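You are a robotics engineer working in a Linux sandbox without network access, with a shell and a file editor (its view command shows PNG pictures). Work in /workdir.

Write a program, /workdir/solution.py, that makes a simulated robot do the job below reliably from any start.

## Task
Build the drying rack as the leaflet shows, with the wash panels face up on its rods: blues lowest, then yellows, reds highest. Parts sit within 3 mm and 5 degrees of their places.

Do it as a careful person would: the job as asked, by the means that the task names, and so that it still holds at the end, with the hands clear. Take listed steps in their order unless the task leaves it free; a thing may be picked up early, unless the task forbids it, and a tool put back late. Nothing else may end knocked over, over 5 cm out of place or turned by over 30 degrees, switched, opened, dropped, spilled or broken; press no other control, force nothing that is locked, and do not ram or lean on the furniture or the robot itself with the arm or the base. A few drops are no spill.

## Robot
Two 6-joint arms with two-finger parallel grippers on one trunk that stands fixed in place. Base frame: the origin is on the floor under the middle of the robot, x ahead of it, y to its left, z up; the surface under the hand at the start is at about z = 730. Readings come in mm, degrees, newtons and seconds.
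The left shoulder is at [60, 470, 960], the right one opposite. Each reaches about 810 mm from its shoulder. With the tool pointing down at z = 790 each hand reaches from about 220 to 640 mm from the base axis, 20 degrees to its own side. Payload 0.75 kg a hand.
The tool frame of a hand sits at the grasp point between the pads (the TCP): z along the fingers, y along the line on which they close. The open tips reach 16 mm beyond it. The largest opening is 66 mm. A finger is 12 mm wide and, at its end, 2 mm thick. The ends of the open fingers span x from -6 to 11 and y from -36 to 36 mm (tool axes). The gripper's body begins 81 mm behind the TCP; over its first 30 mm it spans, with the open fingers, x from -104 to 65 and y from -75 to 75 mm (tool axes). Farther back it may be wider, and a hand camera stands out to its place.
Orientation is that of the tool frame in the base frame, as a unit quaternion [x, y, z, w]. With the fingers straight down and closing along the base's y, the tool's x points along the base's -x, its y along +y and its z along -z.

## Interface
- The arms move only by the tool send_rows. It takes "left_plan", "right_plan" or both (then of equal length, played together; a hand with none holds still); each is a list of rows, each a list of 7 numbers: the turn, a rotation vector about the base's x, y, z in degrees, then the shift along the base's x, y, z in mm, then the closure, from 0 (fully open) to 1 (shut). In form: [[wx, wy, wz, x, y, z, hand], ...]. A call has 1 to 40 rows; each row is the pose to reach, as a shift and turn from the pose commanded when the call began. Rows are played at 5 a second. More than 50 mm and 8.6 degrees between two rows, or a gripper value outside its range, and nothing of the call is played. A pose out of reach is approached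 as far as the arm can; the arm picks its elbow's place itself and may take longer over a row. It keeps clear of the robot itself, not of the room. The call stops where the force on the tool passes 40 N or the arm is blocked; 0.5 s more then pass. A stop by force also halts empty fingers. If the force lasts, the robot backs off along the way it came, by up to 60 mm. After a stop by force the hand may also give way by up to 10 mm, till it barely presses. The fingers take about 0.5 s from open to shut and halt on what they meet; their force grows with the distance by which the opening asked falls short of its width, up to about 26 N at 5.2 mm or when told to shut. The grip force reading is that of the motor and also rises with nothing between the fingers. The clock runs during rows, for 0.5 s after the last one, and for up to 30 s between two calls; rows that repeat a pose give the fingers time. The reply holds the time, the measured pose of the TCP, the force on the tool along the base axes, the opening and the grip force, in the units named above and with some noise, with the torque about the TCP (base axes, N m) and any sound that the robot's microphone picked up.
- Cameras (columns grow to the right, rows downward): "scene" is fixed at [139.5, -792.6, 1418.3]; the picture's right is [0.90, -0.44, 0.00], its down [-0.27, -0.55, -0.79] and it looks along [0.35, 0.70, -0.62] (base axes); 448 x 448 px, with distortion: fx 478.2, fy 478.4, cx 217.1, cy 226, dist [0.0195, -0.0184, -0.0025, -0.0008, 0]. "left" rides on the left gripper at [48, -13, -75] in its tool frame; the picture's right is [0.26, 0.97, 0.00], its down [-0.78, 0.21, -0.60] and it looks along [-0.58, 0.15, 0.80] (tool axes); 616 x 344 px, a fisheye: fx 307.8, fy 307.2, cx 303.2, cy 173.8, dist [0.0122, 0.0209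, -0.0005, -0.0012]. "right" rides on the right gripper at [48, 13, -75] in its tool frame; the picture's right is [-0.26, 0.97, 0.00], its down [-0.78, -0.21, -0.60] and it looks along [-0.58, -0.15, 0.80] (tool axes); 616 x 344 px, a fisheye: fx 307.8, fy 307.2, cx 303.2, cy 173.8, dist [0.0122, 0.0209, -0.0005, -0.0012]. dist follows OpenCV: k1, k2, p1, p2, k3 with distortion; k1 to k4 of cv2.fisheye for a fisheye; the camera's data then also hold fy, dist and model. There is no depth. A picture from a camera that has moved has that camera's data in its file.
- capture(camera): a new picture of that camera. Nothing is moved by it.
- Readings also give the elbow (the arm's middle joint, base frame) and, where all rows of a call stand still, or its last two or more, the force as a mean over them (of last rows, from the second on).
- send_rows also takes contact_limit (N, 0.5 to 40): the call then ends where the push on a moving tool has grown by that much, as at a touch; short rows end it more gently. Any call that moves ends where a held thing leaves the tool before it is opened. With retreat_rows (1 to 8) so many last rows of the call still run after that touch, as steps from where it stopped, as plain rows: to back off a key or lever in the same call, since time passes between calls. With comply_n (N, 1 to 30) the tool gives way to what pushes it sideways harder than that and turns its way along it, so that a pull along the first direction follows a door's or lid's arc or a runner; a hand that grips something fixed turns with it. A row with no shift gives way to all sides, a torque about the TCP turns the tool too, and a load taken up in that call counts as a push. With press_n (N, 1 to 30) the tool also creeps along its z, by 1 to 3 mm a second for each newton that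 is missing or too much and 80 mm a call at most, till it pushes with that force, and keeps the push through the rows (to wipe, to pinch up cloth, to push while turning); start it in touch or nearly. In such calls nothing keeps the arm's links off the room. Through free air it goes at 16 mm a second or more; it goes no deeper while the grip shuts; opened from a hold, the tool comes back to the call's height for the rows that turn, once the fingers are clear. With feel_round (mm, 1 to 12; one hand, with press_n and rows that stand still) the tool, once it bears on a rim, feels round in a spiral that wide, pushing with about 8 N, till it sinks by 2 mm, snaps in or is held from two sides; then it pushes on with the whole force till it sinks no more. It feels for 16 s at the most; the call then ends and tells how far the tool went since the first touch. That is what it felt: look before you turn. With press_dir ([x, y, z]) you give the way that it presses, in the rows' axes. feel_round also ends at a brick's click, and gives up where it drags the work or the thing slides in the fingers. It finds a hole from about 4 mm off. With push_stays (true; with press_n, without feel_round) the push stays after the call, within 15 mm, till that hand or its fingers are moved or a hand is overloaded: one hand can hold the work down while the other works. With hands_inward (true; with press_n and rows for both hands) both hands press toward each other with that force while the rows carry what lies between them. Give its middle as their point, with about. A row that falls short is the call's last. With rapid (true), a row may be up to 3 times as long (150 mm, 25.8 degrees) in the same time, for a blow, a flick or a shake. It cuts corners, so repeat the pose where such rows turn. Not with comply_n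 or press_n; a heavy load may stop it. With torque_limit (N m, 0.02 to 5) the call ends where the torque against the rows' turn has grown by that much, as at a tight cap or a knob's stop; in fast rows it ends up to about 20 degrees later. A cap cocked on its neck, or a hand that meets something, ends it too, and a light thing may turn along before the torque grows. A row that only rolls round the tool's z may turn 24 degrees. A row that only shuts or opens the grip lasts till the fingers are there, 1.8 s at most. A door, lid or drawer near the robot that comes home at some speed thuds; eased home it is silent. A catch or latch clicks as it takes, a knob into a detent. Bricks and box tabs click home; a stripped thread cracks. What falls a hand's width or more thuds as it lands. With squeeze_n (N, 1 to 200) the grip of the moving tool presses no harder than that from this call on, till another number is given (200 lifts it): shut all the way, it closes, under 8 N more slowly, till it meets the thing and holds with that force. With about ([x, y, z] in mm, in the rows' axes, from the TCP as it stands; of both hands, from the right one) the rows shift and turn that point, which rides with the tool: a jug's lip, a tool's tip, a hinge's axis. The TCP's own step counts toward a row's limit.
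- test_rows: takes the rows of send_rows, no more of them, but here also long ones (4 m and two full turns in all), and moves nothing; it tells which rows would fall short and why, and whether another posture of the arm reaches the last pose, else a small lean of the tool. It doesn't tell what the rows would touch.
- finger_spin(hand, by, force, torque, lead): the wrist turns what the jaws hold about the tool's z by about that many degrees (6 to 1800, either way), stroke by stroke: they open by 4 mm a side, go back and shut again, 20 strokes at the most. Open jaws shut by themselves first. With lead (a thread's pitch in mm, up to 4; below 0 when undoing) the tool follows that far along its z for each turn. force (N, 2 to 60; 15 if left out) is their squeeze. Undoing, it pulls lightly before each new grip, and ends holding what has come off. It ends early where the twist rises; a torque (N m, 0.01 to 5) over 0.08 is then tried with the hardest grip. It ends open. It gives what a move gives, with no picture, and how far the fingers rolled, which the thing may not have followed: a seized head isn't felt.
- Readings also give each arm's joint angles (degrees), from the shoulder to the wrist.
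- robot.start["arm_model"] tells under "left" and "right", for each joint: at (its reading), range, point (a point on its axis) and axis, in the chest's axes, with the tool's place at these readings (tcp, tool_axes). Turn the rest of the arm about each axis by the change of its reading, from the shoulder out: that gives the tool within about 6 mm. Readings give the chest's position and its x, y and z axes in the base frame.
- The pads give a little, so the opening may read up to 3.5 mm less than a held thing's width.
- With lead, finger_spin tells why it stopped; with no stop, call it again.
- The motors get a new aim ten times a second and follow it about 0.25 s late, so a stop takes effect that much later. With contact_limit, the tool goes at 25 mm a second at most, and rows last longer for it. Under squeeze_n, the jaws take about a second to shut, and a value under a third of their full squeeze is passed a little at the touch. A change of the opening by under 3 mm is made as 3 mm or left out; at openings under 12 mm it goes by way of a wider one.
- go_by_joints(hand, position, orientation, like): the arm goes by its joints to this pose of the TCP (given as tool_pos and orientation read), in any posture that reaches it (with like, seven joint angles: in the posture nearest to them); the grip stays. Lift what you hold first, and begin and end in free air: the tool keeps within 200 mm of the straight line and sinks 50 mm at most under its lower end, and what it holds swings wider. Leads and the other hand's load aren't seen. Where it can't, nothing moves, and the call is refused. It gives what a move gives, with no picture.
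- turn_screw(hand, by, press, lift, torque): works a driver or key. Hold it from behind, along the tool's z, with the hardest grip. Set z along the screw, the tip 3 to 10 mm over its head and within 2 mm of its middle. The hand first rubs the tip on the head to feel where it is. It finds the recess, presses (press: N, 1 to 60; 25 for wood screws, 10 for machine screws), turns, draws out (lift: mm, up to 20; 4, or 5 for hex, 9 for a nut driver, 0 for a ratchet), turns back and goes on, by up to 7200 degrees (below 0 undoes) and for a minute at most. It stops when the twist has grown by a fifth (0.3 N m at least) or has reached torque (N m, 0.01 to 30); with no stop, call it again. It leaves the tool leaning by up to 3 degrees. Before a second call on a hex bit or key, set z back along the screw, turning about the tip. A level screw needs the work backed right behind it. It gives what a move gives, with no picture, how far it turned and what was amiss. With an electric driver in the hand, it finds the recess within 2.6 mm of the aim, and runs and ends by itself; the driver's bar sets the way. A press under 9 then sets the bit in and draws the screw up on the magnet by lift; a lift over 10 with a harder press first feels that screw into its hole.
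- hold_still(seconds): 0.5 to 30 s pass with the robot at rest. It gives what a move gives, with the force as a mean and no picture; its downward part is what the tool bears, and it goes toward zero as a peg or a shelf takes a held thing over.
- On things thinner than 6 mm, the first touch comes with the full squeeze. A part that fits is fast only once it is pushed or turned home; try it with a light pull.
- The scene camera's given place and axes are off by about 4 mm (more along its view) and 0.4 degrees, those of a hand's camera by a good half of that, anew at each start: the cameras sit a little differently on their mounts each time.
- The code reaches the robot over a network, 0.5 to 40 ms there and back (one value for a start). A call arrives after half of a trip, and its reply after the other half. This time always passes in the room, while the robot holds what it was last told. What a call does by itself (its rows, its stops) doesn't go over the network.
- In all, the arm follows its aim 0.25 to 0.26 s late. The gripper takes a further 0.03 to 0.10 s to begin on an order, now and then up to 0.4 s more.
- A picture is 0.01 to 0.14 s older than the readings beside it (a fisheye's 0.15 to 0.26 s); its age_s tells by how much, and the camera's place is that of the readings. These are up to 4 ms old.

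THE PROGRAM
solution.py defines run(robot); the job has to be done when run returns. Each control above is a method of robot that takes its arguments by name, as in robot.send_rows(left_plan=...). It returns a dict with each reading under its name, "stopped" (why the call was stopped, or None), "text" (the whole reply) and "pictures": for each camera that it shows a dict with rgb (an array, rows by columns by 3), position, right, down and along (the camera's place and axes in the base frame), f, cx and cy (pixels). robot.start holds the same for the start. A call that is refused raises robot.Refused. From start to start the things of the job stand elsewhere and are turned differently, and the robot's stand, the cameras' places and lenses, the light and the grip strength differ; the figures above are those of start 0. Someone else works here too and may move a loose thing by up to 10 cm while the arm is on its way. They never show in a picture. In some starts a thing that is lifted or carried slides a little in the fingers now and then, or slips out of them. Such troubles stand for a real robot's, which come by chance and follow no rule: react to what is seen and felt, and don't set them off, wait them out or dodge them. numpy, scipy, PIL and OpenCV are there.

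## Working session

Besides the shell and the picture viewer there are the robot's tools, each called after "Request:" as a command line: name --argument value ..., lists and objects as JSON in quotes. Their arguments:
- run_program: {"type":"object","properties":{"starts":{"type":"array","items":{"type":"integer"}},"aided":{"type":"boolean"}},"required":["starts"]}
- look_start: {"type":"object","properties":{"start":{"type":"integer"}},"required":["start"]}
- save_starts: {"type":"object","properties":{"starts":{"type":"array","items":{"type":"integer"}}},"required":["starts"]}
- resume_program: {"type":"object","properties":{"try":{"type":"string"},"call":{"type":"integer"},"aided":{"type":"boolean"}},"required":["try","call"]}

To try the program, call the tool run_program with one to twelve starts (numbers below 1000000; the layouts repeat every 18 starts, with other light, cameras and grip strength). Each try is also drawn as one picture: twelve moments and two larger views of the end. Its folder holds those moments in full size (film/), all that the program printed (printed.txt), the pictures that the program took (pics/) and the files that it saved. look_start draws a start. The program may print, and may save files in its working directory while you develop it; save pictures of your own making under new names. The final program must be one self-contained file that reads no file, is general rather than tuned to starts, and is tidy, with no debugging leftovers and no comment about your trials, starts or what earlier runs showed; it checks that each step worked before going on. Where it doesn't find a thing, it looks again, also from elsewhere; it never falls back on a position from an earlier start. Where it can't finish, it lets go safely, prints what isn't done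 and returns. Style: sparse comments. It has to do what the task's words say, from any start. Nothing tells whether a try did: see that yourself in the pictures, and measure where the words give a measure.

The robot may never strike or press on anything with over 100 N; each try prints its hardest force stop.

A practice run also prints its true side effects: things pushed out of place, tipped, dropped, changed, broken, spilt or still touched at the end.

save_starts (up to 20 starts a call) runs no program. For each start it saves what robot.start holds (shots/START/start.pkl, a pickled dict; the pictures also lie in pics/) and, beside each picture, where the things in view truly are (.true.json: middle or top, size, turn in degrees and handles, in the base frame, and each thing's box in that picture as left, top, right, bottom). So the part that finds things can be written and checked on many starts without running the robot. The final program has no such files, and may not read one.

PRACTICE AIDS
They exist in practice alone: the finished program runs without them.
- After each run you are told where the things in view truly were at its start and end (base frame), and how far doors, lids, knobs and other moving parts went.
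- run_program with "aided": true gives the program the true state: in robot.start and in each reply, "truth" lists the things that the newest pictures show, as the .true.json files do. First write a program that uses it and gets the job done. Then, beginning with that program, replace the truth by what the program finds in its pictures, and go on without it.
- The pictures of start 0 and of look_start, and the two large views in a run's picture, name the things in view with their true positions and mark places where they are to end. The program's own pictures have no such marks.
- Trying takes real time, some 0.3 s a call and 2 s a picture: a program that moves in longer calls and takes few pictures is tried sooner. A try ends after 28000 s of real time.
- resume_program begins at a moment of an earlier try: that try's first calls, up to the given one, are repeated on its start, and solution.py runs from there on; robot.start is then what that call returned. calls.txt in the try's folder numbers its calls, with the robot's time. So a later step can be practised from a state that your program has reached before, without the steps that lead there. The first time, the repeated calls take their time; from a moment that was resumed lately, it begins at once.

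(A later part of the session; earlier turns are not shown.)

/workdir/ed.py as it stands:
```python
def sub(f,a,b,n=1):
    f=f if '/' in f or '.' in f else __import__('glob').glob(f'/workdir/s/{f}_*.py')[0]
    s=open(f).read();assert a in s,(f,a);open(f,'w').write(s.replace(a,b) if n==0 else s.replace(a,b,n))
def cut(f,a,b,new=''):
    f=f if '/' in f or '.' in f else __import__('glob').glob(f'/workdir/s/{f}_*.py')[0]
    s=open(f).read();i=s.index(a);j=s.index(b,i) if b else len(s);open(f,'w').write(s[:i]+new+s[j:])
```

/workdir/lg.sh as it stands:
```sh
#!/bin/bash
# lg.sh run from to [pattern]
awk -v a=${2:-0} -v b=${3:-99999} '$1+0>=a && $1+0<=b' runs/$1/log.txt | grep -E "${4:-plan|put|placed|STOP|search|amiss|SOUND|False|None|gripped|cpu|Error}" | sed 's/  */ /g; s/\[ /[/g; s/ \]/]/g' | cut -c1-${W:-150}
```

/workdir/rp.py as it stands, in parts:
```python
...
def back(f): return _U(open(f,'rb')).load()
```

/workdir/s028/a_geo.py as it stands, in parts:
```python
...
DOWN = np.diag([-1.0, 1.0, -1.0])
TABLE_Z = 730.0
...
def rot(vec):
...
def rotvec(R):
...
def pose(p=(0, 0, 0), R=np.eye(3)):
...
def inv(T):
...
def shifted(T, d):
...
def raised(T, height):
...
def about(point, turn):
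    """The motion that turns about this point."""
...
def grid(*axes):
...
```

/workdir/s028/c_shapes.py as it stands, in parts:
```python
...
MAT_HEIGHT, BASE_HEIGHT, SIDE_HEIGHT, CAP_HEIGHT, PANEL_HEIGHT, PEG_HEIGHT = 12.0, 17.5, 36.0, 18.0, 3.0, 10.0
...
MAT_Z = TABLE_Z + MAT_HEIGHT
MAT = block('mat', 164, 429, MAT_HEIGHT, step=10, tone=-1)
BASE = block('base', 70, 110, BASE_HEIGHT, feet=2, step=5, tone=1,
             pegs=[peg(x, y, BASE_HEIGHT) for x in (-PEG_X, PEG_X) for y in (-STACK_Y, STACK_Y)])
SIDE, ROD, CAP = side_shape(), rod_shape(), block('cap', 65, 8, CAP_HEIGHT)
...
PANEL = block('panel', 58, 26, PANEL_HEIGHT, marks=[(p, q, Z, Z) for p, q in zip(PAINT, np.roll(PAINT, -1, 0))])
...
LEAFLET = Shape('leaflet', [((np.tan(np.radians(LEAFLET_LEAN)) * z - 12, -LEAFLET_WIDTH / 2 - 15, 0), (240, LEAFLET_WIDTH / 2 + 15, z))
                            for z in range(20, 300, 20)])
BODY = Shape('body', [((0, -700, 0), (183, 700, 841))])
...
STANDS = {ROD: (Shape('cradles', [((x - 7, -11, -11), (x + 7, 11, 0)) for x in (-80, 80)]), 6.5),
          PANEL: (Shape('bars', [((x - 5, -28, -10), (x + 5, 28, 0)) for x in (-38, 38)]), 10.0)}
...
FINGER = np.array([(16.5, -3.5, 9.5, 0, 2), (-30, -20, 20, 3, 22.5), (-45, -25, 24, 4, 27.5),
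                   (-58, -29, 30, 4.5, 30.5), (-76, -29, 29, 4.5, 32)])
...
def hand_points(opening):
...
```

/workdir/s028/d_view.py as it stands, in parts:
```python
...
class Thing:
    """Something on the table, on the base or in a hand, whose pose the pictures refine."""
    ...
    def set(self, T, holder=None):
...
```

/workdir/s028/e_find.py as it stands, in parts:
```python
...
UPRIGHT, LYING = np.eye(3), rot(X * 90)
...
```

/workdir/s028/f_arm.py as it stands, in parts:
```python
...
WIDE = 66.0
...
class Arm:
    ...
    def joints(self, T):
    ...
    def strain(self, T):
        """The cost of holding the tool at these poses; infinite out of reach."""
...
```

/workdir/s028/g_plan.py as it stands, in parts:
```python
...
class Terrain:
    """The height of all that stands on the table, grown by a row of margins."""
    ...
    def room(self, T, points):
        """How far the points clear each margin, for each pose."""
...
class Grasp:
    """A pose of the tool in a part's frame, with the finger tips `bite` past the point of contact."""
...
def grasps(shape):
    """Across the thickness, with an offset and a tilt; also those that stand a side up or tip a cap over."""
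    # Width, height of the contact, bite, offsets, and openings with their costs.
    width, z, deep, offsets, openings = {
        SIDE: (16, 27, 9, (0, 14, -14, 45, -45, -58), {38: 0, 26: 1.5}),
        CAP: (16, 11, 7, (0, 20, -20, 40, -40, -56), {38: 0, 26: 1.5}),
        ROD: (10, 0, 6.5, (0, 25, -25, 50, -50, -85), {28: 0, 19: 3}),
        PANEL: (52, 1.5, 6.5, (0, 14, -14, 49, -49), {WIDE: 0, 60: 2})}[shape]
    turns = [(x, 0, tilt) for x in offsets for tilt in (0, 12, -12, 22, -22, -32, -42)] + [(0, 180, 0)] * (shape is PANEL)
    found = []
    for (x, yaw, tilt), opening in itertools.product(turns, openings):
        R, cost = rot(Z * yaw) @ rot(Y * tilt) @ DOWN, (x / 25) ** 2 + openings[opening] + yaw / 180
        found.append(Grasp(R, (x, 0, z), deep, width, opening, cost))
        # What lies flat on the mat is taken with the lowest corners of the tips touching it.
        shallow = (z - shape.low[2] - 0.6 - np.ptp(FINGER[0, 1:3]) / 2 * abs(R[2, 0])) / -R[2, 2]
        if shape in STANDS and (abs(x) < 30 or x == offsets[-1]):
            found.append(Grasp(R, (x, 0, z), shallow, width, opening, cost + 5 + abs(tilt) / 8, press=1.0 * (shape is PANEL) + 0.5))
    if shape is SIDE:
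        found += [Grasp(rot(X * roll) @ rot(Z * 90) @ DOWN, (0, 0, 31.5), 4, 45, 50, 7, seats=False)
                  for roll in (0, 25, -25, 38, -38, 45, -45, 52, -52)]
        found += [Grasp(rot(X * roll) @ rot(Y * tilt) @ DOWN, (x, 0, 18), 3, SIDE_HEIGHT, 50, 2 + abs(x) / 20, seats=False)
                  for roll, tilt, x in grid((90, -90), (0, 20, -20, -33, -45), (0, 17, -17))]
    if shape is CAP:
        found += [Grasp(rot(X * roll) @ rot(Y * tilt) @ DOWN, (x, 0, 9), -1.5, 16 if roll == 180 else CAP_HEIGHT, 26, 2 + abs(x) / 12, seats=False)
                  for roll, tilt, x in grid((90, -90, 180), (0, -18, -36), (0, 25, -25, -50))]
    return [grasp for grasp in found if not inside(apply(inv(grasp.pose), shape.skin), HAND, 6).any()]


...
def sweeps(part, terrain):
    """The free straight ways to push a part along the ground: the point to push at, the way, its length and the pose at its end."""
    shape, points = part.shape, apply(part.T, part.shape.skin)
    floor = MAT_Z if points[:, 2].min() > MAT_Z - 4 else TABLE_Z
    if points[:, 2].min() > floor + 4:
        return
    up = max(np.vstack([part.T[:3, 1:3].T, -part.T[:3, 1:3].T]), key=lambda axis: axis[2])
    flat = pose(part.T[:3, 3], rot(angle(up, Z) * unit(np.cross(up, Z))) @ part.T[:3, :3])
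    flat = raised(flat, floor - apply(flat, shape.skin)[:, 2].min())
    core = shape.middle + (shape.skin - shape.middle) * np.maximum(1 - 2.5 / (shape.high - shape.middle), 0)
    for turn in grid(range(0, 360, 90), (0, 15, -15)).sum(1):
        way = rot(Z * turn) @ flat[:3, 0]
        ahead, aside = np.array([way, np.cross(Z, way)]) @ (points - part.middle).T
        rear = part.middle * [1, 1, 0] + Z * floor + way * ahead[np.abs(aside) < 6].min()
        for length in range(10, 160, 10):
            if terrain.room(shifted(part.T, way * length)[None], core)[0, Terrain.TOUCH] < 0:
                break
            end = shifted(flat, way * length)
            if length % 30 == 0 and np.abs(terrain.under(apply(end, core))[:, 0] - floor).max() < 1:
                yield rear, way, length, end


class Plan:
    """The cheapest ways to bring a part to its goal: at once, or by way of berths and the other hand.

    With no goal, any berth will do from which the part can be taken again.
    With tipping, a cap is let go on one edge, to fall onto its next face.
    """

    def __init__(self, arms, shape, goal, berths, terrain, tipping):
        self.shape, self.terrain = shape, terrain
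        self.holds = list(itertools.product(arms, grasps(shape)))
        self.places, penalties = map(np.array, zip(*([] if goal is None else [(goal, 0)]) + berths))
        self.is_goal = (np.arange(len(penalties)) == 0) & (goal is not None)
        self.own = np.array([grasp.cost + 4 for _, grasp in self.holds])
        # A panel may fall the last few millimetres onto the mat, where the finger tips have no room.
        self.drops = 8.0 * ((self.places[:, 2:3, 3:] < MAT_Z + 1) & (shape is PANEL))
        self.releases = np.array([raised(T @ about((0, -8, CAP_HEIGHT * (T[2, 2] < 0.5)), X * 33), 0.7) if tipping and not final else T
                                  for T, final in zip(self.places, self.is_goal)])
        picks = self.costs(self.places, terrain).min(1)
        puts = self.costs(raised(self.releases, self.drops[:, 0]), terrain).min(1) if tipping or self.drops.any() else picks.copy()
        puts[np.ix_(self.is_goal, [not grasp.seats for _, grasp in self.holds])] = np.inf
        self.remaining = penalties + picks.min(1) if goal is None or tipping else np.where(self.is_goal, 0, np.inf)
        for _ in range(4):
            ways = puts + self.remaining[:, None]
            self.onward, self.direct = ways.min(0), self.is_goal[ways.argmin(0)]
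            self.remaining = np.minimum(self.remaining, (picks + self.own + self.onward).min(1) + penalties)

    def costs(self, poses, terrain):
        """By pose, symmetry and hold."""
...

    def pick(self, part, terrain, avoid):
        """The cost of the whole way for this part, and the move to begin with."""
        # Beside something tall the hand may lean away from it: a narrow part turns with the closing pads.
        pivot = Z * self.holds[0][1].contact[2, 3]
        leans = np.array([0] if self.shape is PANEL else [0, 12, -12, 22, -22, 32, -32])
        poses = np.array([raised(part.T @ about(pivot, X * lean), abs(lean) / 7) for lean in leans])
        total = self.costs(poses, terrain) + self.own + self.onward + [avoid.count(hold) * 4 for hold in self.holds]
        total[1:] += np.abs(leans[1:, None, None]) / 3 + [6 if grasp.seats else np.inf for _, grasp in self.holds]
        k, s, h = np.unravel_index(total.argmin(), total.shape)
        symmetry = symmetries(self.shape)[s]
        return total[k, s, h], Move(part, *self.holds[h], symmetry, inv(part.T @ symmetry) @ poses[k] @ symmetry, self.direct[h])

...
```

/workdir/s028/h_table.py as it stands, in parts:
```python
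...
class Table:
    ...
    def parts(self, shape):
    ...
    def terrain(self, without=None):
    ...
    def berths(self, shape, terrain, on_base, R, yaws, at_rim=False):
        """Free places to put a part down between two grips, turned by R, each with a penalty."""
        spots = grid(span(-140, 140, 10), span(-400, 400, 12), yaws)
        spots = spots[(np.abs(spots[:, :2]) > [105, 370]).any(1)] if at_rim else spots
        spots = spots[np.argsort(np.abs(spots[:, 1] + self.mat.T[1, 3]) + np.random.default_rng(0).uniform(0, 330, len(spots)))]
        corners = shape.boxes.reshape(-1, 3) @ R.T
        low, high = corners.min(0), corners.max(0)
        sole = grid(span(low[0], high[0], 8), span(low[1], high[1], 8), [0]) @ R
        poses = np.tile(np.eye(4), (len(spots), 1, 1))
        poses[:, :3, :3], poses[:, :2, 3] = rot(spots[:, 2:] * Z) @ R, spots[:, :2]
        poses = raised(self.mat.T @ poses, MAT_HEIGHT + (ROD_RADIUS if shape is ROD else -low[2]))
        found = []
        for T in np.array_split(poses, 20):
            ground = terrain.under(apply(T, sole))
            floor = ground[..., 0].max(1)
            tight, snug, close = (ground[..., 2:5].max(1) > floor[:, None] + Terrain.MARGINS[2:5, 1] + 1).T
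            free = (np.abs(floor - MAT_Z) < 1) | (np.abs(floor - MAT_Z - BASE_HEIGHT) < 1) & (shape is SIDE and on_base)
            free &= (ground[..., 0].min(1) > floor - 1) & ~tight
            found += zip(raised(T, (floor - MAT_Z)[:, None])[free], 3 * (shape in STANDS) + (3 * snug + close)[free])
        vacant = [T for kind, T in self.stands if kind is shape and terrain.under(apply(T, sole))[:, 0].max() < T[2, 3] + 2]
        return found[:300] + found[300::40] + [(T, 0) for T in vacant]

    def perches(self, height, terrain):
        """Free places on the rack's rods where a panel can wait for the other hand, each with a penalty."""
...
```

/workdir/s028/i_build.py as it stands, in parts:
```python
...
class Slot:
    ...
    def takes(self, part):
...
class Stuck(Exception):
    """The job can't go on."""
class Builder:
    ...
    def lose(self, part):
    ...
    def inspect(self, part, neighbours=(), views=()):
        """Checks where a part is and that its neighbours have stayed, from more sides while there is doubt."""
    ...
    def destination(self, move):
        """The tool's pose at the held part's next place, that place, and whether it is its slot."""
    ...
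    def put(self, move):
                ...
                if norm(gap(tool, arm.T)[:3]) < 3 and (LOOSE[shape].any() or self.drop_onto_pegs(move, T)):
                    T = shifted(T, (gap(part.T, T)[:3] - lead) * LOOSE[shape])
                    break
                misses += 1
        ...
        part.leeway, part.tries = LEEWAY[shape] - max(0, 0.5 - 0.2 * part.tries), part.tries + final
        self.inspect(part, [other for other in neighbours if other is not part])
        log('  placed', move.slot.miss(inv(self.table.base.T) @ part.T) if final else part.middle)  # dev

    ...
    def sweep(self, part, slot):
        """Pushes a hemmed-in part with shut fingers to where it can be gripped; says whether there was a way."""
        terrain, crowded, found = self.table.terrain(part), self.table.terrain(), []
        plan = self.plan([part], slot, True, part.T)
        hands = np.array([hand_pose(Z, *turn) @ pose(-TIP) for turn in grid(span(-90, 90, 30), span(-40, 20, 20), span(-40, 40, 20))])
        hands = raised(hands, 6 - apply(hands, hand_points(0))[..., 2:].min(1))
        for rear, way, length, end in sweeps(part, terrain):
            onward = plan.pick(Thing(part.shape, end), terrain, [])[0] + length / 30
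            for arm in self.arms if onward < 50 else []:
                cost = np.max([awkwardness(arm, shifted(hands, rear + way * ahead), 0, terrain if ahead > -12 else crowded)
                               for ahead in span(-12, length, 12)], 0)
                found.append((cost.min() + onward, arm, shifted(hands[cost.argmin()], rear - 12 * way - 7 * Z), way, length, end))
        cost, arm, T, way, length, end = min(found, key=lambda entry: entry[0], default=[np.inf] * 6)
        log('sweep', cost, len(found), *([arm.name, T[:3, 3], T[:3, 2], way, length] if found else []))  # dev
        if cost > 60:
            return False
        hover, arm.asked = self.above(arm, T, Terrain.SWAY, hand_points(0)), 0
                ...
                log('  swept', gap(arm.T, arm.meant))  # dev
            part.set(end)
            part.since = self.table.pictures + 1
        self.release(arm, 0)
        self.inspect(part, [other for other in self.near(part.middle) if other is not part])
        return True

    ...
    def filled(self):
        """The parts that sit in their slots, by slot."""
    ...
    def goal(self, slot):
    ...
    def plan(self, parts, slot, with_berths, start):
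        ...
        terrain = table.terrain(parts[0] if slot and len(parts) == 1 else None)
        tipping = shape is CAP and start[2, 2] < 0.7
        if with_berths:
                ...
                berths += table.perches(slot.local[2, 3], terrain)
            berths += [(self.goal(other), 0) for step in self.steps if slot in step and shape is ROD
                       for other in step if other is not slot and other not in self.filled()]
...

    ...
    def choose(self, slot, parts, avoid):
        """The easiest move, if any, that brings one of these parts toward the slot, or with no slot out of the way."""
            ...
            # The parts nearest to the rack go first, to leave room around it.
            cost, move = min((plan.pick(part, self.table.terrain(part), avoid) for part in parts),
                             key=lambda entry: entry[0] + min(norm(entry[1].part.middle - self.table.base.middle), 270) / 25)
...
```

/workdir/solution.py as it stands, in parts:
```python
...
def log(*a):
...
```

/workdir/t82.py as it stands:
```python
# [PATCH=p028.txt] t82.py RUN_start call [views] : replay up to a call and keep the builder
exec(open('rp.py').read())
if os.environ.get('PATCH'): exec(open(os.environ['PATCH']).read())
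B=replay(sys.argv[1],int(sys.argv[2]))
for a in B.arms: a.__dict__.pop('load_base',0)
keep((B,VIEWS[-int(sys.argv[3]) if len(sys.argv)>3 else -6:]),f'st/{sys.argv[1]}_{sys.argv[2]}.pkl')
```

```bash
cd /workdir && export OMP_NUM_THREADS=1 && grep -n "LYING" s/a_geo.py s/c_shapes.py s/e_find.py | head -3; cat > e21.py <<'EOF'
from ed import *
# sweeps on the base
sub('g', """    floor = MAT_Z if points[:, 2].min() > MAT_Z - 4 else TABLE_Z
    if points[:, 2].min() > floor + 4:
        return
""", """    floor = min((TABLE_Z, MAT_Z, MAT_Z + BASE_HEIGHT), key=lambda level: abs(level - points[:, 2].min()))
    if points[:, 2].min() > floor + 4:
        return
""")
sub('i', "shifted(hands[cost.argmin()], rear - 12 * way - 7 * Z)", "shifted(hands[cost.argmin()], rear - 12 * way - depth * Z)")
sub('i', """        plan = self.plan([part], slot, True, part.T)
        hands =""", """        plan, depth = self.plan([part], slot, True, part.T), 7 if part.shape is PANEL else 2
        hands =""")
# closing fingers
sub('g', """    def pick(self, part, terrain, avoid):
        \"\"\"The cost of the whole way for this part, and the move to begin with.\"\"\"
""", """    def pick(self, part, table, avoid):
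        \"\"\"The cost of the whole way for this part, and the move to begin with.\"\"\"
""")
sub('g', """        total = self.costs(poses, terrain) + self.own + self.onward + [avoid.count(hold) * 4 for hold in self.holds]
""", """        total = self.costs(poses, table.terrain(part)) + self.own + self.onward + [avoid.count(hold) * 4 for hold in self.holds]
        others = Terrain([other for other in table.parts(PANEL) if other is not part])
        for h, (_, grasp) in enumerate(self.holds if self.shape is PANEL else []):
            # The fingers must not close on a second panel that lies under this one.
            total[..., h] += 30 * (others.room(part.T[None] @ grasp.pose, hand_points(grasp.width - 2))[0, Terrain.TOUCH] < 0)
""")
sub('i', "plan.pick(part, self.table.terrain(part), avoid)", "plan.pick(part, self.table, avoid)")
sub('i', """            onward = plan.pick(Thing(part.shape, end), terrain, [])[0] + length / 30
""", """            part.set(end)
            onward = plan.pick(part, self.table, [])[0] + length / 30
            part.set(start)
""")
sub('i', """        terrain, crowded, found = self.table.terrain(part), self.table.terrain(), []
""", """        terrain, crowded, start, found = self.table.terrain(part), self.table.terrain(), part.T, []
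""")
# face-down panels
sub('g', """        shallow = (z - shape.low[2] - 0.6 - np.ptp(FINGER[0, 1:3]) / 2 * abs(R[2, 0])) / -R[2, 2]
        if shape in STANDS and (abs(x) < 30 or x == offsets[-1]):
            found.append(Grasp(R, (x, 0, z), shallow, width, opening, cost + 5 + abs(tilt) / 8, press=1.0 * (shape is PANEL) + 0.5))
""", """        shallow = (z - shape.low[2] - 0.6 - np.ptp(FINGER[0, 1:3]) / 2 * abs(R[2, 0])) / abs(R[2, 2])
        if shape in STANDS and (abs(x) < 30 or x == offsets[-1]):
            found.append(Grasp(R, (x, 0, z), shallow, width, opening, cost + 5 + abs(tilt) / 8, not roll, 1.0 * (shape is PANEL) + 0.5))
""")
sub('g', """    turns = [(x, 0, tilt) for x in offsets for tilt in (0, 12, -12, 22, -22, -32, -42)] + [(0, 180, 0)] * (shape is PANEL)
    found = []
    for (x, yaw, tilt), opening in itertools.product(turns, openings):
        R, cost = rot(Z * yaw) @ rot(Y * tilt) @ DOWN, (x / 25) ** 2 + openings[opening] + yaw / 180
        found.append(Grasp(R, (x, 0, z), deep, width, opening, cost))
""", """    turns = grid(offsets, [0], [0], (0, 12, -12, 22, -22, -32, -42), list(openings))
    if shape is PANEL:
        turns = np.vstack([turns, grid([0], [180], [0], [0], list(openings)), grid((0, 28, -28), (0, 180), [180], (0, -30, 40, 52), [WIDE])])
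    found = []
    for x, yaw, roll, tilt, opening in turns.tolist():
        R, cost = rot(Z * yaw) @ rot(X * roll) @ rot(Y * tilt) @ DOWN, (x / 25) ** 2 + openings[opening] + yaw / 180
        found.append(Grasp(R, (x, 0, z), deep, width, opening, cost, not roll))
""")
sub('g', "also those that stand a side up or tip a cap over.", "also those that turn a fallen part upright.")
sub('g', "With tipping, a cap is let go on one edge", "With tipping, the part is let go on one edge")
sub('g', "< MAT_Z + 1) & (shape is PANEL))", "< MAT_Z + 4) & (shape is PANEL))")
sub('g', """        self.releases = np.array([raised(T @ about((0, -8, CAP_HEIGHT * (T[2, 2] < 0.5)), X * 33), 0.7) if tipping and not final else T
                                  for T, final in zip(self.places, self.is_goal)])
""", """        self.releases = np.array([on_edge(shape, T) if tipping and not final else T for T, final in zip(self.places, self.is_goal)])
""")
sub('g', """        self.remaining = penalties + picks.min(1) if goal is None or tipping else np.where(self.is_goal, 0, np.inf)
""", """        aside = penalties + picks.min(1) + 40 * tipping * (self.places[:, 2, 2] < 0.5)
        self.remaining = aside if goal is None or tipping else np.where(self.is_goal, 0, np.inf)
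""")
sub('g', """class Plan:
""", '''def on_edge(shape, T):
    """The pose from which a cap, or a panel that is to be face up, falls over into T."""
    if shape is CAP:
        return raised(T @ about((0, -8, CAP_HEIGHT * (T[2, 2] < 0.5)), X * 33), 0.7)
    return raised(T @ about(X * PANEL.high, Y * 72), 0.7) if T[2, 2] > 0 else T


class Plan:
''')
cut('i', "        tipping = shape is CAP and start[2, 2] < 0.7", "            berths += [(self.goal(other), 0)", """        tipping = shape is CAP and start[2, 2] < 0.7 or shape is PANEL and start[2, 2] < -0.3
        if with_berths:
            # To tip a cap the hand leans so far that its body has room only beside the mat.
            at_rim, fallen = tipping and shape is CAP, FACE_DOWN if shape is PANEL else LYING
            yaws = range(-60, 61, 15) if shape is PANEL else range(0, 360, 30) if tipping else range(0, 180, 15)
            berths += table.berths(shape, terrain, bool(slot), UPRIGHT, yaws, at_rim)
            if shape is SIDE or tipping:
                berths += table.berths(shape, terrain, bool(slot), fallen, range(0, 360, 30), at_rim)[::2 - tipping]
            elif slot and shape is PANEL:
                berths += table.perches(slot.local[2, 3], terrain)
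""")
sub('h', "[(T, 0) for T in vacant]", "[(T @ about(shape.middle, rotvec(R)), 0) for T in vacant]")
sub('i', """        self.inspect(part, [other for other in neighbours if other is not part])
        log('  placed'""", """        if shape is PANEL and move.origin[1][2, 2] < 0 < T[2, 2]:
            # Its back didn't tell which end the label is at.
            return self.lose(part)
        self.inspect(part, [other for other in neighbours if other is not part])
        log('  placed'""")
EOF
grep -n "LYING =\|LYING," s/*.py | head -3; sed -n '/^def cut/,/^$/p' ed.py; grep -n "avoid.count\|grasp.opening\|\.width" s/g_plan.py | head
```

```text
s/e_find.py:4:UPRIGHT, LYING = np.eye(3), rot(X * 90)
s/e_find.py:4:UPRIGHT, LYING = np.eye(3), rot(X * 90)
s/h_table.py:8:         SIDE: [(UPRIGHT, MAT_Z), (UPRIGHT, TABLE_Z), (LYING, TABLE_Z), (LYING, MAT_Z)],
s/h_table.py:9:         CAP: [(UPRIGHT, MAT_Z), (UPRIGHT, TABLE_Z), (LYING, TABLE_Z), (LYING, MAT_Z)]}
def cut(f,a,b,new=''):
    f=f if '/' in f or '.' in f else __import__('glob').glob(f'/workdir/s/{f}_*.py')[0]
    s=open(f).read();i=s.index(a);j=s.index(b,i) if b else len(s);open(f,'w').write(s[:i]+new+s[j:])
41:        self.width, self.opening, self.cost, self.seats, self.press = width, opening, cost, seats, press
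143:        return np.stack([awkwardness(arm, alike @ grasp.pose, grasp.opening, terrain) for arm, grasp in self.holds], -1)
151:        total = self.costs(poses, terrain) + self.own + self.onward + [avoid.count(hold) * 4 for hold in self.holds]
161:        actual, planned = (awkwardness(move.arm, raised(alike @ grasp, self.drops), move.grasp.opening, self.terrain)
183:        return self.part.shape is CAP and (self.arm.opening > 16) != (self.grasp.width > 16)
```

```bash
cd /workdir && export OMP_NUM_THREADS=1 && cat >> e21.py <<'EOF'
sub('e', "UPRIGHT, LYING = np.eye(3), rot(X * 90)", "UPRIGHT, LYING, FACE_DOWN = np.eye(3), rot(X * 90), rot(X * 180)")
EOF
python e21.py && cat > t95.py <<'EOF'
exec(open('rp.py').read())
def dry(B,p,slot):
    for k in range(5):
        t0=time.time();m=B.choose(slot,[p],[])
        if not m: 
            tr=B.travel;B.travel=None
            try: print('sweep',B.sweep(p,slot))
            except TypeError: print('would sweep %.0fs'%(time.time()-t0))
            B.travel=tr;return
        arm=m.arm;p.local=p.local@m.symmetry;m.origin=p.T@m.grasp.pose,p.T;arm.q=arm.joints(m.origin[0]);p.holder,p.local=arm,inv(m.grasp.pose)
        tool,T,final=B.destination(m);print('   tool z',m.origin[0][:3,2],'->',tool[:3,2],'part up',T[:3,2],T[:3,0],'%.0fs'%(time.time()-t0));p.set(T)
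        if final: return
if __name__=='__main__':
    B,V=back('st/028_start207_203.pkl');tb=B.table
    p=[t for t in tb.parts(PANEL) if t.T[2,2]<0][0];dry(B,p,[s for s in B.slots if s.takes(p)][0])
    B,V=back('st/028_start201_80.pkl');tb=B.table
    p=[t for t in tb.parts(SIDE) if abs(t.T[2,2])<.5][0];dry(B,p,B.slots[0])
EOF
python t95.py | cut -c1-170
```

```text
plan the left ultramarine panel, 52 mm up 58.6 False right from [ 388.  -192.1  760.3] grasp [-25.   -0.  -14.1 180.    0.    0. ] 66.0
  to False 44.3 [ 312.8 -330.3  755. ]
   tool z [-0.1  0.  -1. ] -> [-0. -0. -1.] part up [-0. -0. -1.] [ 1.  0. -0.] 6s
plan the left ultramarine panel, 52 mm up 44.7 False right from [ 312.8 -330.3  753.5] grasp [  3.   -0.   -8.5 180.    0.    0. ] 66.0
  to False 40.4 [ 312.8 -330.3  755. ]
   tool z [-0. -0. -1.] -> [-0. -0. -1.] part up [-0. -0. -1.] [ 1.  0. -0.] 6s
plan the left ultramarine panel, 52 mm up 44.7 False right from [ 312.8 -330.3  753.5] grasp [  3.   -0.   -8.5 180.    0.    0. ] 66.0
  to False 40.4 [ 312.8 -330.3  755. ]
   tool z [-0. -0. -1.] -> [-0. -0. -1.] part up [-0. -0. -1.] [ 1.  0. -0.] 6s
plan the left ultramarine panel, 52 mm up 44.7 False right from [ 312.8 -330.3  753.5] grasp [  3.   -0.   -8.5 180.    0.    0. ] 66.0
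  to False 40.4 [ 312.8 -330.3  755. ]
   tool z [-0. -0. -1.] -> [-0. -0. -1.] part up [-0. -0. -1.] [ 1.  0. -0.] 6s
plan the left ultramarine panel, 52 mm up 44.7 False right from [ 312.8 -330.3  753.5] grasp [  3.   -0.   -8.5 180.    0.    0. ] 66.0
  to False 40.4 [ 312.8 -330.3  755. ]
   tool z [-0. -0. -1.] -> [-0. -0. -1.] part up [-0. -0. -1.] [ 1.  0. -0.] 6s
plan the left side, 18 mm up inf False left from [601.1   0.1 767.9] grasp [ 3.   0.  34.5  0.   0.   0. ] 38.0
sweep 53.1 2 right [594.7  17.2 784.9] [ 0.5  0.6 -0.6] [-0. -1.  0.] 90
would sweep 3s
```

```bash
cd /workdir && export OMP_NUM_THREADS=1 && cat > t96.py <<'EOF'
exec(open('rp.py').read())
B,V=back('st/028_start207_203.pkl');tb=B.table
p=[t for t in tb.parts(PANEL) if t.T[2,2]<0][0];slot=[s for s in B.slots if s.takes(p)][0]
plan=B.plan([p],slot,True,p.T);up=(plan.places[:,2,2]>0)&~plan.is_goal;print(up.sum(),(~up).sum())
picks=plan.costs(plan.places,plan.terrain).min(1);puts=plan.costs(raised(plan.releases,plan.drops[:,0]),plan.terrain).min(1)
for h,(arm,g) in enumerate(plan.holds):
    if not g.seats and arm.name=='right' and abs(g.pose[0,2])>.55:
        T=plan.releases[up]@g.pose
        print(g.contact[0,3],g.pose[:3,2],g.press,'put %.1f'%puts[up,h].min(),'strain %.1f'%arm.strain(T).min(),'pick %.1f'%picks[~up,h].min(),T[0,:3,2],plan.terrain.room(T[:50],hand_points(66))[:,0].max())
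print(len([g for g in grasps(PANEL) if not g.seats]))
EOF
python t96.py | cut -c1-170
```

```text
115 182
0.0 [-0.6  0.   0.8] 0.0 put inf strain inf pick 6.6 [0.5 0.1 0.8] -172.63794301748464
0.0 [-0.6  0.   0.8] 1.5 put inf strain inf pick 2.8 [0.5 0.1 0.8] -181.77928405328134
0.0 [-0.8  0.   0.6] 0.0 put inf strain inf pick inf [0.3 0.1 0.9] -185.61345549598798
0.0 [-0.8  0.   0.6] 1.5 put inf strain inf pick inf [0.3 0.1 0.9] -198.16566567771918
0.0 [ 0.6 -0.   0.8] 0.0 put 11.7 strain 9.6 pick inf [ 0.9  0.2 -0.4] 26.033370213034914
0.0 [ 0.6 -0.   0.8] 1.5 put 9.6 strain 9.4 pick 8.2 [ 0.9  0.2 -0.4] 31.54904869433733
0.0 [ 0.8 -0.   0.6] 0.0 put 7.0 strain 6.8 pick inf [ 0.8  0.2 -0.6] 47.306162437284
0.0 [ 0.8 -0.   0.6] 1.5 put 6.3 strain 6.4 pick inf [ 0.8  0.2 -0.6] 54.37862883990374
28.0 [-0.6  0.   0.8] 0.0 put inf strain inf pick 6.6 [0.5 0.1 0.8] -199.26750329135905
28.0 [-0.6  0.   0.8] 1.5 put inf strain inf pick 6.6 [0.5 0.1 0.8] -208.40887821840397
28.0 [-0.8  0.   0.6] 0.0 put inf strain inf pick inf [0.3 0.1 0.9] -212.24301895690792
28.0 [-0.8  0.   0.6] 1.5 put inf strain inf pick inf [0.3 0.1 0.9] -224.79523515530957
28.0 [ 0.6 -0.   0.8] 0.0 put inf strain inf pick inf [ 0.9  0.2 -0.4] -0.596223952087712
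28.0 [ 0.6 -0.   0.8] 1.5 put inf strain inf pick 7.9 [ 0.9  0.2 -0.4] 3.4385215526816637
28.0 [ 0.8 -0.   0.6] 0.0 put inf strain inf pick inf [ 0.8  0.2 -0.6] 20.67657281448396
28.0 [ 0.8 -0.   0.6] 1.5 put 10.8 strain 6.9 pick inf [ 0.8  0.2 -0.6] 28.146156251383104
-28.0 [-0.6  0.   0.8] 0.0 put inf strain inf pick 6.6 [0.5 0.1 0.8] -146.00834885236202
-28.0 [-0.6  0.   0.8] 1.5 put inf strain inf pick 3.6 [0.5 0.1 0.8] -155.14965013655979
-28.0 [-0.8  0.   0.6] 0.0 put inf strain inf pick inf [0.3 0.1 0.9] -158.98388155128941
-28.0 [-0.8  0.   0.6] 1.5 put inf strain inf pick inf [0.3 0.1 0.9] -171.53608865936064
-28.0 [ 0.6 -0.   0.8] 0.0 put 9.2 strain 9.3 pick inf [ 0.9  0.2 -0.4] 54.14064059889256
-28.0 [ 0.6 -0.   0.8] 1.5 put 9.2 strain 9.3 pick inf [ 0.9  0.2 -0.4] 56.69766797305567
-28.0 [ 0.8 -0.   0.6] 0.0 put 6.3 strain 6.4 pick inf [ 0.8  0.2 -0.6] 70.4457319227555
-28.0 [ 0.8 -0.   0.6] 1.5 put 6.0 strain 6.1 pick inf [ 0.8  0.2 -0.6] 81.40529903896902
48
```

```bash
cd /workdir && export OMP_NUM_THREADS=1 && cat > e22.py <<'EOF'
from ed import *
sub('g', "(0, -30, 40, 52), [WIDE]", "(0, 36, -42, -52), [WIDE]")
sub('g', "40 * tipping", "70 * tipping")
sub('i', "range(-60, 61, 15) if shape is PANEL else range(0, 360, 30) if tipping else range(0, 180, 15)", "range(0, 360, 30) if tipping else range(-60, 61, 15) if shape is PANEL else range(0, 180, 15)")
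sub('i', "        if cost > 60:\n", "        if cost > 130:\n")
sub('i', "if onward < 50 else []", "if np.isfinite(onward) else []")
EOF
python e22.py && python t95.py | cut -c1-170
```

```text
plan the left ultramarine panel, 52 mm up 37.7 False right from [ 388.  -192.1  760.3] grasp [-39.9  -0.  -16.2 168.   -0.  -64.5] 66.0
  to False 17.0 [438.4 128.2 742. ]
   tool z [ 0.6 -0.1 -0.8] -> [ 0.8  0.5 -0.4] part up [-0. -0.  1.] [0.9 0.5 0. ] 9s
plan the left ultramarine panel, 52 mm up 21.4 True left from [438.4 128.2 743.5] grasp [ 10.    0.   19.5   0.  -22.    0. ] 66.0
  to True 4.0 [453.9  -8.8 794.4]
   tool z [ 0.3  0.2 -0.9] -> [ 0.4  0.  -0.9] part up [ 0. -0.  1.] [ 1.  0. -0.] 4s
plan the left side, 18 mm up inf False left from [601.1   0.1 767.9] grasp [ 3.   0.  34.5  0.   0.   0. ] 38.0
sweep 53.1 2 right [594.7  17.2 784.9] [ 0.5  0.6 -0.6] [-0. -1.  0.] 90
would sweep 3s
```

```bash
cd /workdir && export OMP_NUM_THREADS=1 && cat > gen.py <<'EOF'
# gen.py st/STATE.pkl N_more_slots -> pr.txt: patch that restores the builder (for resume_program) and stops after N more slots
exec(open('rp.py').read())
import base64,zlib
B,V=back(sys.argv[1]);tb=B.table
names={v:k for k,v in dict(BODY=BODY,MAT=MAT,BASE=BASE,SIDE=SIDE,ROD=ROD,PANEL=PANEL,CAP=CAP,LEAFLET=LEAFLET).items()};names[STANDS[ROD][0]]='STANDS[ROD][0]';names[STANDS[PANEL][0]]='STANDS[PANEL][0]'
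d=lambda t:(names[t.shape],t.T.tolist(),t.colour,t.holder is tb.base,t.leeway)
S=dict(arms=[(a.error.tolist(),a.slack.tolist(),a.blur,float(a.overrun)) for a in B.arms],things=[d(t) for t in tb.things],fix=[d(t) for t in tb.fixtures],stands=[(names[s],T.tolist()) for s,T in tb.stands],lost=[(names[s],p.tolist()) for s,p in B.lost])
S['things']=[(a,b,c,bool(e),None if l is None else float(l)) for a,b,c,e,l in S['things']]
open('pr.txt','w').write(f'''S_={S!r}
def take_stock(self):
    tb=self.table
    for a,(e,s,b,o) in zip(self.arms,S_['arms']): a.error,a.slack,a.blur,a.overrun=np.array(e),np.array(s),b,o
    def mk(n,T,c,h,l):
        t=Thing(eval(n),np.array(T));t.colour,t.leeway=c,l
        if h: t.set(t.T,tb.things[1])
        return t
    for x in S_['things']: tb.things.append(mk(*x))
    tb.fixtures=[mk(*x) for x in S_['fix']];tb.mat,tb.base=tb.things[:2];tb.stands=[(eval(n),np.array(T)) for n,T in S_['stands']]
    self.lost=[(eval(n),np.array(p)) for n,p in S_['lost']];self.until=len(self.filled())+{int(sys.argv[2])}
Builder.take_stock=take_stock
_adv=Builder.advance
def advance(self,step,avoid):
    if len(self.filled())>=self.until and not self.lost: print('test done');self.slots=[];raise Stuck('x')
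    return _adv(self,step,avoid)
Builder.advance=advance
''')
EOF
python gen.py st/028_start207_203.pkl 1 && python mk.py dev "$(cat pr.txt)" && sed -n '200,205p' runs/028_start207/calls.txt; (SRC=s028 PATCH=p028.txt python t82.py 028_start210 1064 > o1.txt 2>&1 &)
```

```text
2047 lines
200 436.4 s send_rows
201 436.4 s capture
202 444.8 s send_rows
203 444.8 s capture
204 458.0 s send_rows
205 462.8 s send_rows
```

Request:
resume_program --try "028_start207" --call 203

```text
start 207: the program ran to its end; ended at 621 s after 71 calls; force stops 0; side effects: none; picture: runs/029_start207/film.png
truly, at the start (base frame, mm): notched side middle [475.0, 120.0, 765.0], turned -90.0 degrees; rack rod middle [250.0, 240.0, 754.0], turned -90.0 degrees; ultramarine wash panel middle [314.0, -330.0, 753.0], turned -90.0 degrees; notched side middle [475.0, 168.0, 765.0], turned -90.0 degrees; rack rod middle [290.0, 240.0, 754.0], turned -90.0 degrees; phthalo blue wash panel middle [466.0, -245.0, 753.0], turned -90.0 degrees; notched side middle [475.0, 216.0, 765.0], turned -90.0 degrees; rack rod middle [330.0, 240.0, 754.0], turned -90.0 degrees; gamboge wash panel middle [314.0, -415.0, 753.0], turned -90.0 degrees; notched side middle [475.0, 264.0, 765.0], turned -90.0 degrees; rack rod middle [370.0, 240.0, 754.0], turned -90.0 degrees; lemon yellow wash panel middle [466.0, -330.0, 753.0], turned -90.0 degrees; notched side middle [475.0, 312.0, 765.0], turned -90.0 degrees; rack rod middle [250.0, -45.0, 754.0], turned -90.0 degrees; scarlet wash panel middle [466.0, -415.0, 753.0], turned -90.0 degrees; notched side middle [468.0, 383.0, 765.0], turned 65.0 degrees
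truly, at the end (base frame, mm): notched side middle [455.0, 45.0, 783.0], turned -90.0 degrees; rack rod middle [250.0, 240.0, 754.0], turned -90.0 degrees; ultramarine wash panel middle [456.0, -9.0, 796.0], turned -90.0 degrees; notched side middle [455.0, -135.0, 783.0], turned 90.0 degrees; rack rod middle [290.0, 240.0, 754.0], turned -90.0 degrees; phthalo blue wash panel middle [467.0, -245.0, 753.0], turned -90.0 degrees; notched side middle [475.0, 216.0, 765.0], turned -90.0 degrees; rack rod middle [330.0, 240.0, 754.0], turned -90.0 degrees; gamboge wash panel middle [314.0, -415.0, 753.0], turned -90.0 degrees; notched side middle [475.0, 264.0, 765.0], turned -90.0 degrees; rack rod middle [370.0, 240.0, 754.0], turned -90.0 degrees; lemon yellow wash panel middle [466.0, -330.0, 753.0], turned -90.0 degrees; notched side middle [475.0, 312.0, 765.0], turned -90.0 degrees; rack rod middle [428.0, -45.0, 790.0], turned -90.0 degrees; scarlet wash panel middle [466.0, -415.0, 753.0], turned -90.0 degrees; rack rod middle [483.0, -45.0, 790.0], turned -90.0 degrees
test done
Stopped: x. Not in place:
```

```bash
cd /workdir && export OMP_NUM_THREADS=1 && W=130 ./lg.sh 029_start207 0 80 'plan|to |put|placed|STOP|search|amiss|SOUND|gripped|SLID|Error|in hand|found.*sure' | head -36; while pgrep -f t82.py >/dev/null; do sleep 3; done; tail -n 2 o1.txt; python gen.py st/027_start118_547.pkl 1 && python mk.py dev "$(cat pr.txt)"; sed -n '545,548p' runs/027_start118/calls.txt
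```

```text
0 plan the left ultramarine panel, 52 mm up 37.7 False right from [388. -192.1 760.3] grasp [-39.9 -0. -16.2 168. -0. -64.5] 66.0
6 gripped 50.8 [-0.3 -2. 1.7 -0.2 0.2 -0.3]
8 in hand [83.3 74.4] [40. 41.] [-0.1 -0.5 0.2 0.1 0.1 -0.9] -0.1 True
8 to False 17.1 [438.4 128.2 742.]
11 in hand [86.4 67.4] [42. 41.] [-1.4 0.9 0.6 1. 1.7 0.6] 0.4 True
11 to False 17.4 [438.4 128.2 742.]
13 in hand [93.3 65.1] [43. 41.] [-1.6 1.2 0.7 1. 1.7 0.8] 0.4 True
15 in hand [88.9 62.8] [43. 41.] [-1.5 1. 0.7 0.9 1.8 0.7] 0.5 True
17 in hand [93.2 67.4] [42. 41.] [-1.5 1. 1. 0.9 1.8 0.8] 0.2 True
21 search panel [438.4 128.2 743.5]
30 found panel [63.2 87.8] 95.1 [435.2 127.3 743.6] [-0. -0. 1.] False sure
38 plan the left ultramarine panel, 52 mm up 21.4 True left from [435.2 127.4 744.5] grasp [10. 0. 19.5 0. -22. 0.] 66.0
50 gripped 50.8 [-0.7 -1.8 2.2 -0. 0.4 -0.2]
52 in hand [86.3 96.2] [71. 24.] [-0.2 0.4 -0.3 0.3 0. 0.2] 0.5 True
52 to True 4.0 [453.6 -9.4 794.4]
54 in hand [64.8 53.8] [69. 24.] [0.1 0.5 -0.1 0.3 -0.4 0.1] 0.6 True
54 to True 4.1 [454.3 -9.5 794.5]
56 in hand [65.3 84.6] [70. 24.] [0.2 0.4 -0.3 0.1 -0.2 0.1] 0.5 True
58 in hand [76.4 53.8] [70. 24.] [0.3 0.1 -0.6 0.2 -0.3 0.] 1.0 True
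60 in hand [66.7 80.8] [70. 24.] [0.3 0.2 -0.1 0.1 -0.3 0.2] 0.4 True
62 in hand [69.4 65.4] [70. 24.] [0.2 0.2 -0.2 0.2 -0.3 0.] 0.6 True
64 in hand [76.4 53.8] [70. 24.] [0.2 0.1 -0.1 0.1 -0.4 0.1] 0.6 True
64 put [0. 0.5 4.1 -0.2 -0.2 -0.]
69 placed [0.7 -0.2 0.1 -0.1 -0. 0.2]
ended Done()
2047 lines
545 1145.0 s send_rows
546 1145.0 s capture
547 1161.6 s send_rows
548 1161.6 s capture
```

Request:
resume_program --try "027_start118" --call 546

```text
start 118: the program ran to its end; ended at 1330 s after 73 calls; force stops 0; side effects: none; picture: runs/030_start118/film.png
truly, at the start (base frame, mm): notched side middle [475.0, 270.0, 765.0], turned -90.0 degrees; rack rod middle [249.0, 390.0, 754.0], turned -90.0 degrees; ultramarine wash panel middle [314.0, -180.0, 753.0], turned -90.0 degrees; notched side middle [475.0, 318.0, 765.0], turned -90.0 degrees; rack rod middle [289.0, 390.0, 754.0], turned -90.0 degrees; phthalo blue wash panel middle [466.0, -95.0, 753.0], turned -90.0 degrees; notched side middle [475.0, 366.0, 765.0], turned -90.0 degrees; rack rod middle [329.0, 390.0, 754.0], turned -90.0 degrees; gamboge wash panel middle [314.0, -265.0, 753.0], turned -90.0 degrees; notched side middle [475.0, 414.0, 765.0], turned -90.0 degrees; rack rod middle [369.0, 390.0, 754.0], turned -90.0 degrees; lemon yellow wash panel middle [466.0, -180.0, 753.0], turned -90.0 degrees; notched side middle [475.0, 462.0, 765.0], turned -90.0 degrees; rack rod middle [250.0, 105.0, 754.0], turned -90.0 degrees; scarlet wash panel middle [466.0, -265.0, 753.0], turned -90.0 degrees; notched side middle [475.0, 583.0, 738.0], turned -139.0 degrees
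truly, at the end (base frame, mm): notched side middle [456.0, 197.0, 783.0], turned -91.0 degrees; rack rod middle [249.0, 390.0, 754.0], turned -90.0 degrees; ultramarine wash panel middle [455.0, 143.0, 797.0], turned -91.0 degrees; notched side middle [454.0, 18.0, 783.0], turned -91.0 degrees; rack rod middle [289.0, 390.0, 754.0], turned -90.0 degrees; phthalo blue wash panel middle [454.0, 73.0, 797.0], turned -91.0 degrees; notched side middle [456.0, 198.0, 819.0], turned -91.0 degrees; rack rod middle [428.0, 107.0, 826.0], turned -90.0 degrees; gamboge wash panel middle [456.0, 143.0, 833.0], turned -90.0 degrees; notched side middle [454.0, 18.0, 819.0], turned -91.0 degrees; rack rod middle [483.0, 108.0, 826.0], turned -90.0 degrees; lemon yellow wash panel middle [455.0, 72.0, 833.0], turned -91.0 degrees; notched side middle [475.0, 462.0, 765.0], turned -90.0 degrees; rack rod middle [428.0, 107.0, 790.0], turned -91.0 degrees; scarlet wash panel middle [466.0, -265.0, 753.0], turned -90.0 degrees; notched side middle [475.0, 583.0, 738.0], turned -139.0 degrees
test done
Stopped: x. Not in place:
```

```bash
cd /workdir && export OMP_NUM_THREADS=1 && W=140 ./lg.sh 030_start118 0 80 'plan|to |put|placed|STOP|search|amiss|SOUND|gripped|SLID|Error|found.*sure|swe|down|seen panel|look' | cut -c1-125 | head -50;  python gen.py st/028_start201_80.pkl 1 && python mk.py dev "$(cat pr.txt)"
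```

```text
0 plan the right lemon panel, 88 mm up inf True left from [449.1 -44.5 744.5] grasp [3. 0. 11.5 0. 0. 0.] 66.0
0 sweep inf 0
0 plan None 6.3 False right from [313.8 -96.7 753.5] grasp [3. 0. 11.5 0. 0. 0.] 66.0
2 look 1 right [0. -0.6 0.4 -0. 0. 0.1] [0. 0. 0.] m96/47 p66/36 p95/113 c95/79 p94/128
2 seen panel True [95.6 96.2] [89. 24.] [-0. -0. 0.1 -0. 0.1 0.1] [313.7 -96.7 752.1]
7 down [0.6 -0.8 0.7 -0.1 -0. -0.1]
8 gripped 51.1 [0.6 -0.5 1. 0.1 -0. 0.2]
10 look 2 right [-0.1 -0.4 0.2 -0.1 -0. 0.] [0. 0. 0.] p75/101 c96/30 p95/91
10 to False 1.3 [465. -182.4 752.]
12 look 3 right [-0.3 -0.3 0.4 -0.2 -0. -0.] [-0.5 0.8 0.1] b50/28 p90/59 p73/101 p85/94
12 to False 1.3 [465. -182.4 752.]
24 look 7 right [-0.6 -0.8 0.5 -0.3 0. -0.3] [0. 0. 0.] m94/34 p88/119 p96/156 c91/42
24 seen panel True [97.3 90.] [108. 48.] [-0.1 -0.1 0.2 -0. 0. 0.] [464.9 -182.5 752.2]
24 placed [464.9 -182.5 753.7]
24 plan the right lemon panel, 88 mm up inf True left from [449.1 -44.5 744.5] grasp [3. 0. 11.5 0. 0. 0.] 66.0
24 sweep 25.1 4 right [513.6 -67.6 759.3] [0.5 0.1 -0.9] [-1. 0.3 -0.] 30
27 down [0.5 -0.5 -1.4 -0.1 -0. -0.]
28 swept [3.6 -1.7 2.3 0.2 -0.4 -0.2]
29 swept [-0.9 -1.9 1.5 0. 0.2 -0.3]
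34 look 8 right [0.3 -0.4 0. -0.1 0. 0.1] [0.5 -0.4 0.1] b84/82 p79/35 p63/29 s72/98 c94/89 c95/61 r100/35 s72/65 r123/45 p20
34 seen panel True [91.2 95.2] [135. 40.] [-3.4 1.7 0.1 0. 0.1 -1.9] [416.8 -34.7 742.1]
36 look 9 right [0. -1. -0.1 -0.3 -0.1 0.1] [0.1 -0. -0.1] b68/101 p75/94 p71/31 p73/150 s75/26 s88/23 c96/99 c91/112 s82/34 
38 look 10 right [-0.1 -0.1 -0.2 -0.1 -0.1 -0.1] [-0. -0.2 -0.2] m92/28 b80/38 p80/94 p81/68 p77/74 p92/66 p83/190 s77/93 s93
41 look 11 left [0.2 -0. -0.4 -0. 0.1 -0.] [-0.3 -0.6 0.1] m92/36 b94/72 p74/112 p75/63 s73/135 s93/148 s63/61 c95/82 r110/44
41 plan the right lemon panel, 88 mm up 22.8 True left from [416.8 -34.7 743.6] grasp [-49.6 0. 18.7 0. -12. 0.] 60.0
43 look 12 left [0.2 -0.1 0.4 -0.1 0.1 0.] [0.1 0.6 -0.] b75/157 p76/26 p85/23 p91/44 p73/46 s76/146 s79/35 s83/38 c98/97 c95
43 seen panel True [96.4 93.8] [108. 63.] [0.2 0. 0.1 0. 0.1 -0.3] [417. -34.7 742.2]
47 down [0.9 -1.9 -0.8 -0.2 0. -0.]
48 gripped 51.1 [0.3 0. 0.8 0.3 0.2 -0.2]
50 look 13 left [-0.2 -0.5 0.6 -0.1 0.1 -0.] [1. 1.2 0.] b76/64 s42/35 c86/27 c80/105 r55/28 r64/29 s32/71 p42/157
50 to True 1.3 [457.1 68.3 830.5]
52 look 14 left [0.4 -0.1 0.1 -0. 0.1 0.] [-0.5 1. -0.9] b80/103 p94/32 p74/103 s80/52 s72/29 c94/120 r117/57 r118/83 s74/43 
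52 to True 1.3 [456.1 69.4 830.5]
62 put [0.1 0.7 5. 0. 0.1 0.3]
67 look 20 left [0.1 -0.1 -0.2 -0.1 0.1 -0.] [-0.2 -0.4 0.2] b81/33 p79/120 p79/42 p75/85 s81/118 s89/94 r116/58 s78/45 r118/
67 seen panel True [88.2 81.5] [108. 63.] [-0.1 -0.2 0.5 -0. -0. -0.2] [0.8 -35.5 89.]
67 seen panel True [80.7 82.9] [81. 39.] [0.1 0.2 0.3 0.2 0. -0.] [0.7 35.3 88.8]
69 look 21 left [0.3 -0. -0. -0.1 0. -0.] [0.1 0.5 -0.2] m93/25 b83/93 p97/101 p85/113 p77/118 p75/63 p84/94 s88/138 s85/71 s
71 look 22 left [0.5 0.1 -0.5 0.1 -0.1 0.1] [-0.5 -0.3 -0.] m90/38 b93/43 p75/116 p81/69 s77/130 s94/150 s61/59 c96/82 r100/4
71 placed [0.2 0.5 0.5 -0. -0. -0.2]
2047 lines
```

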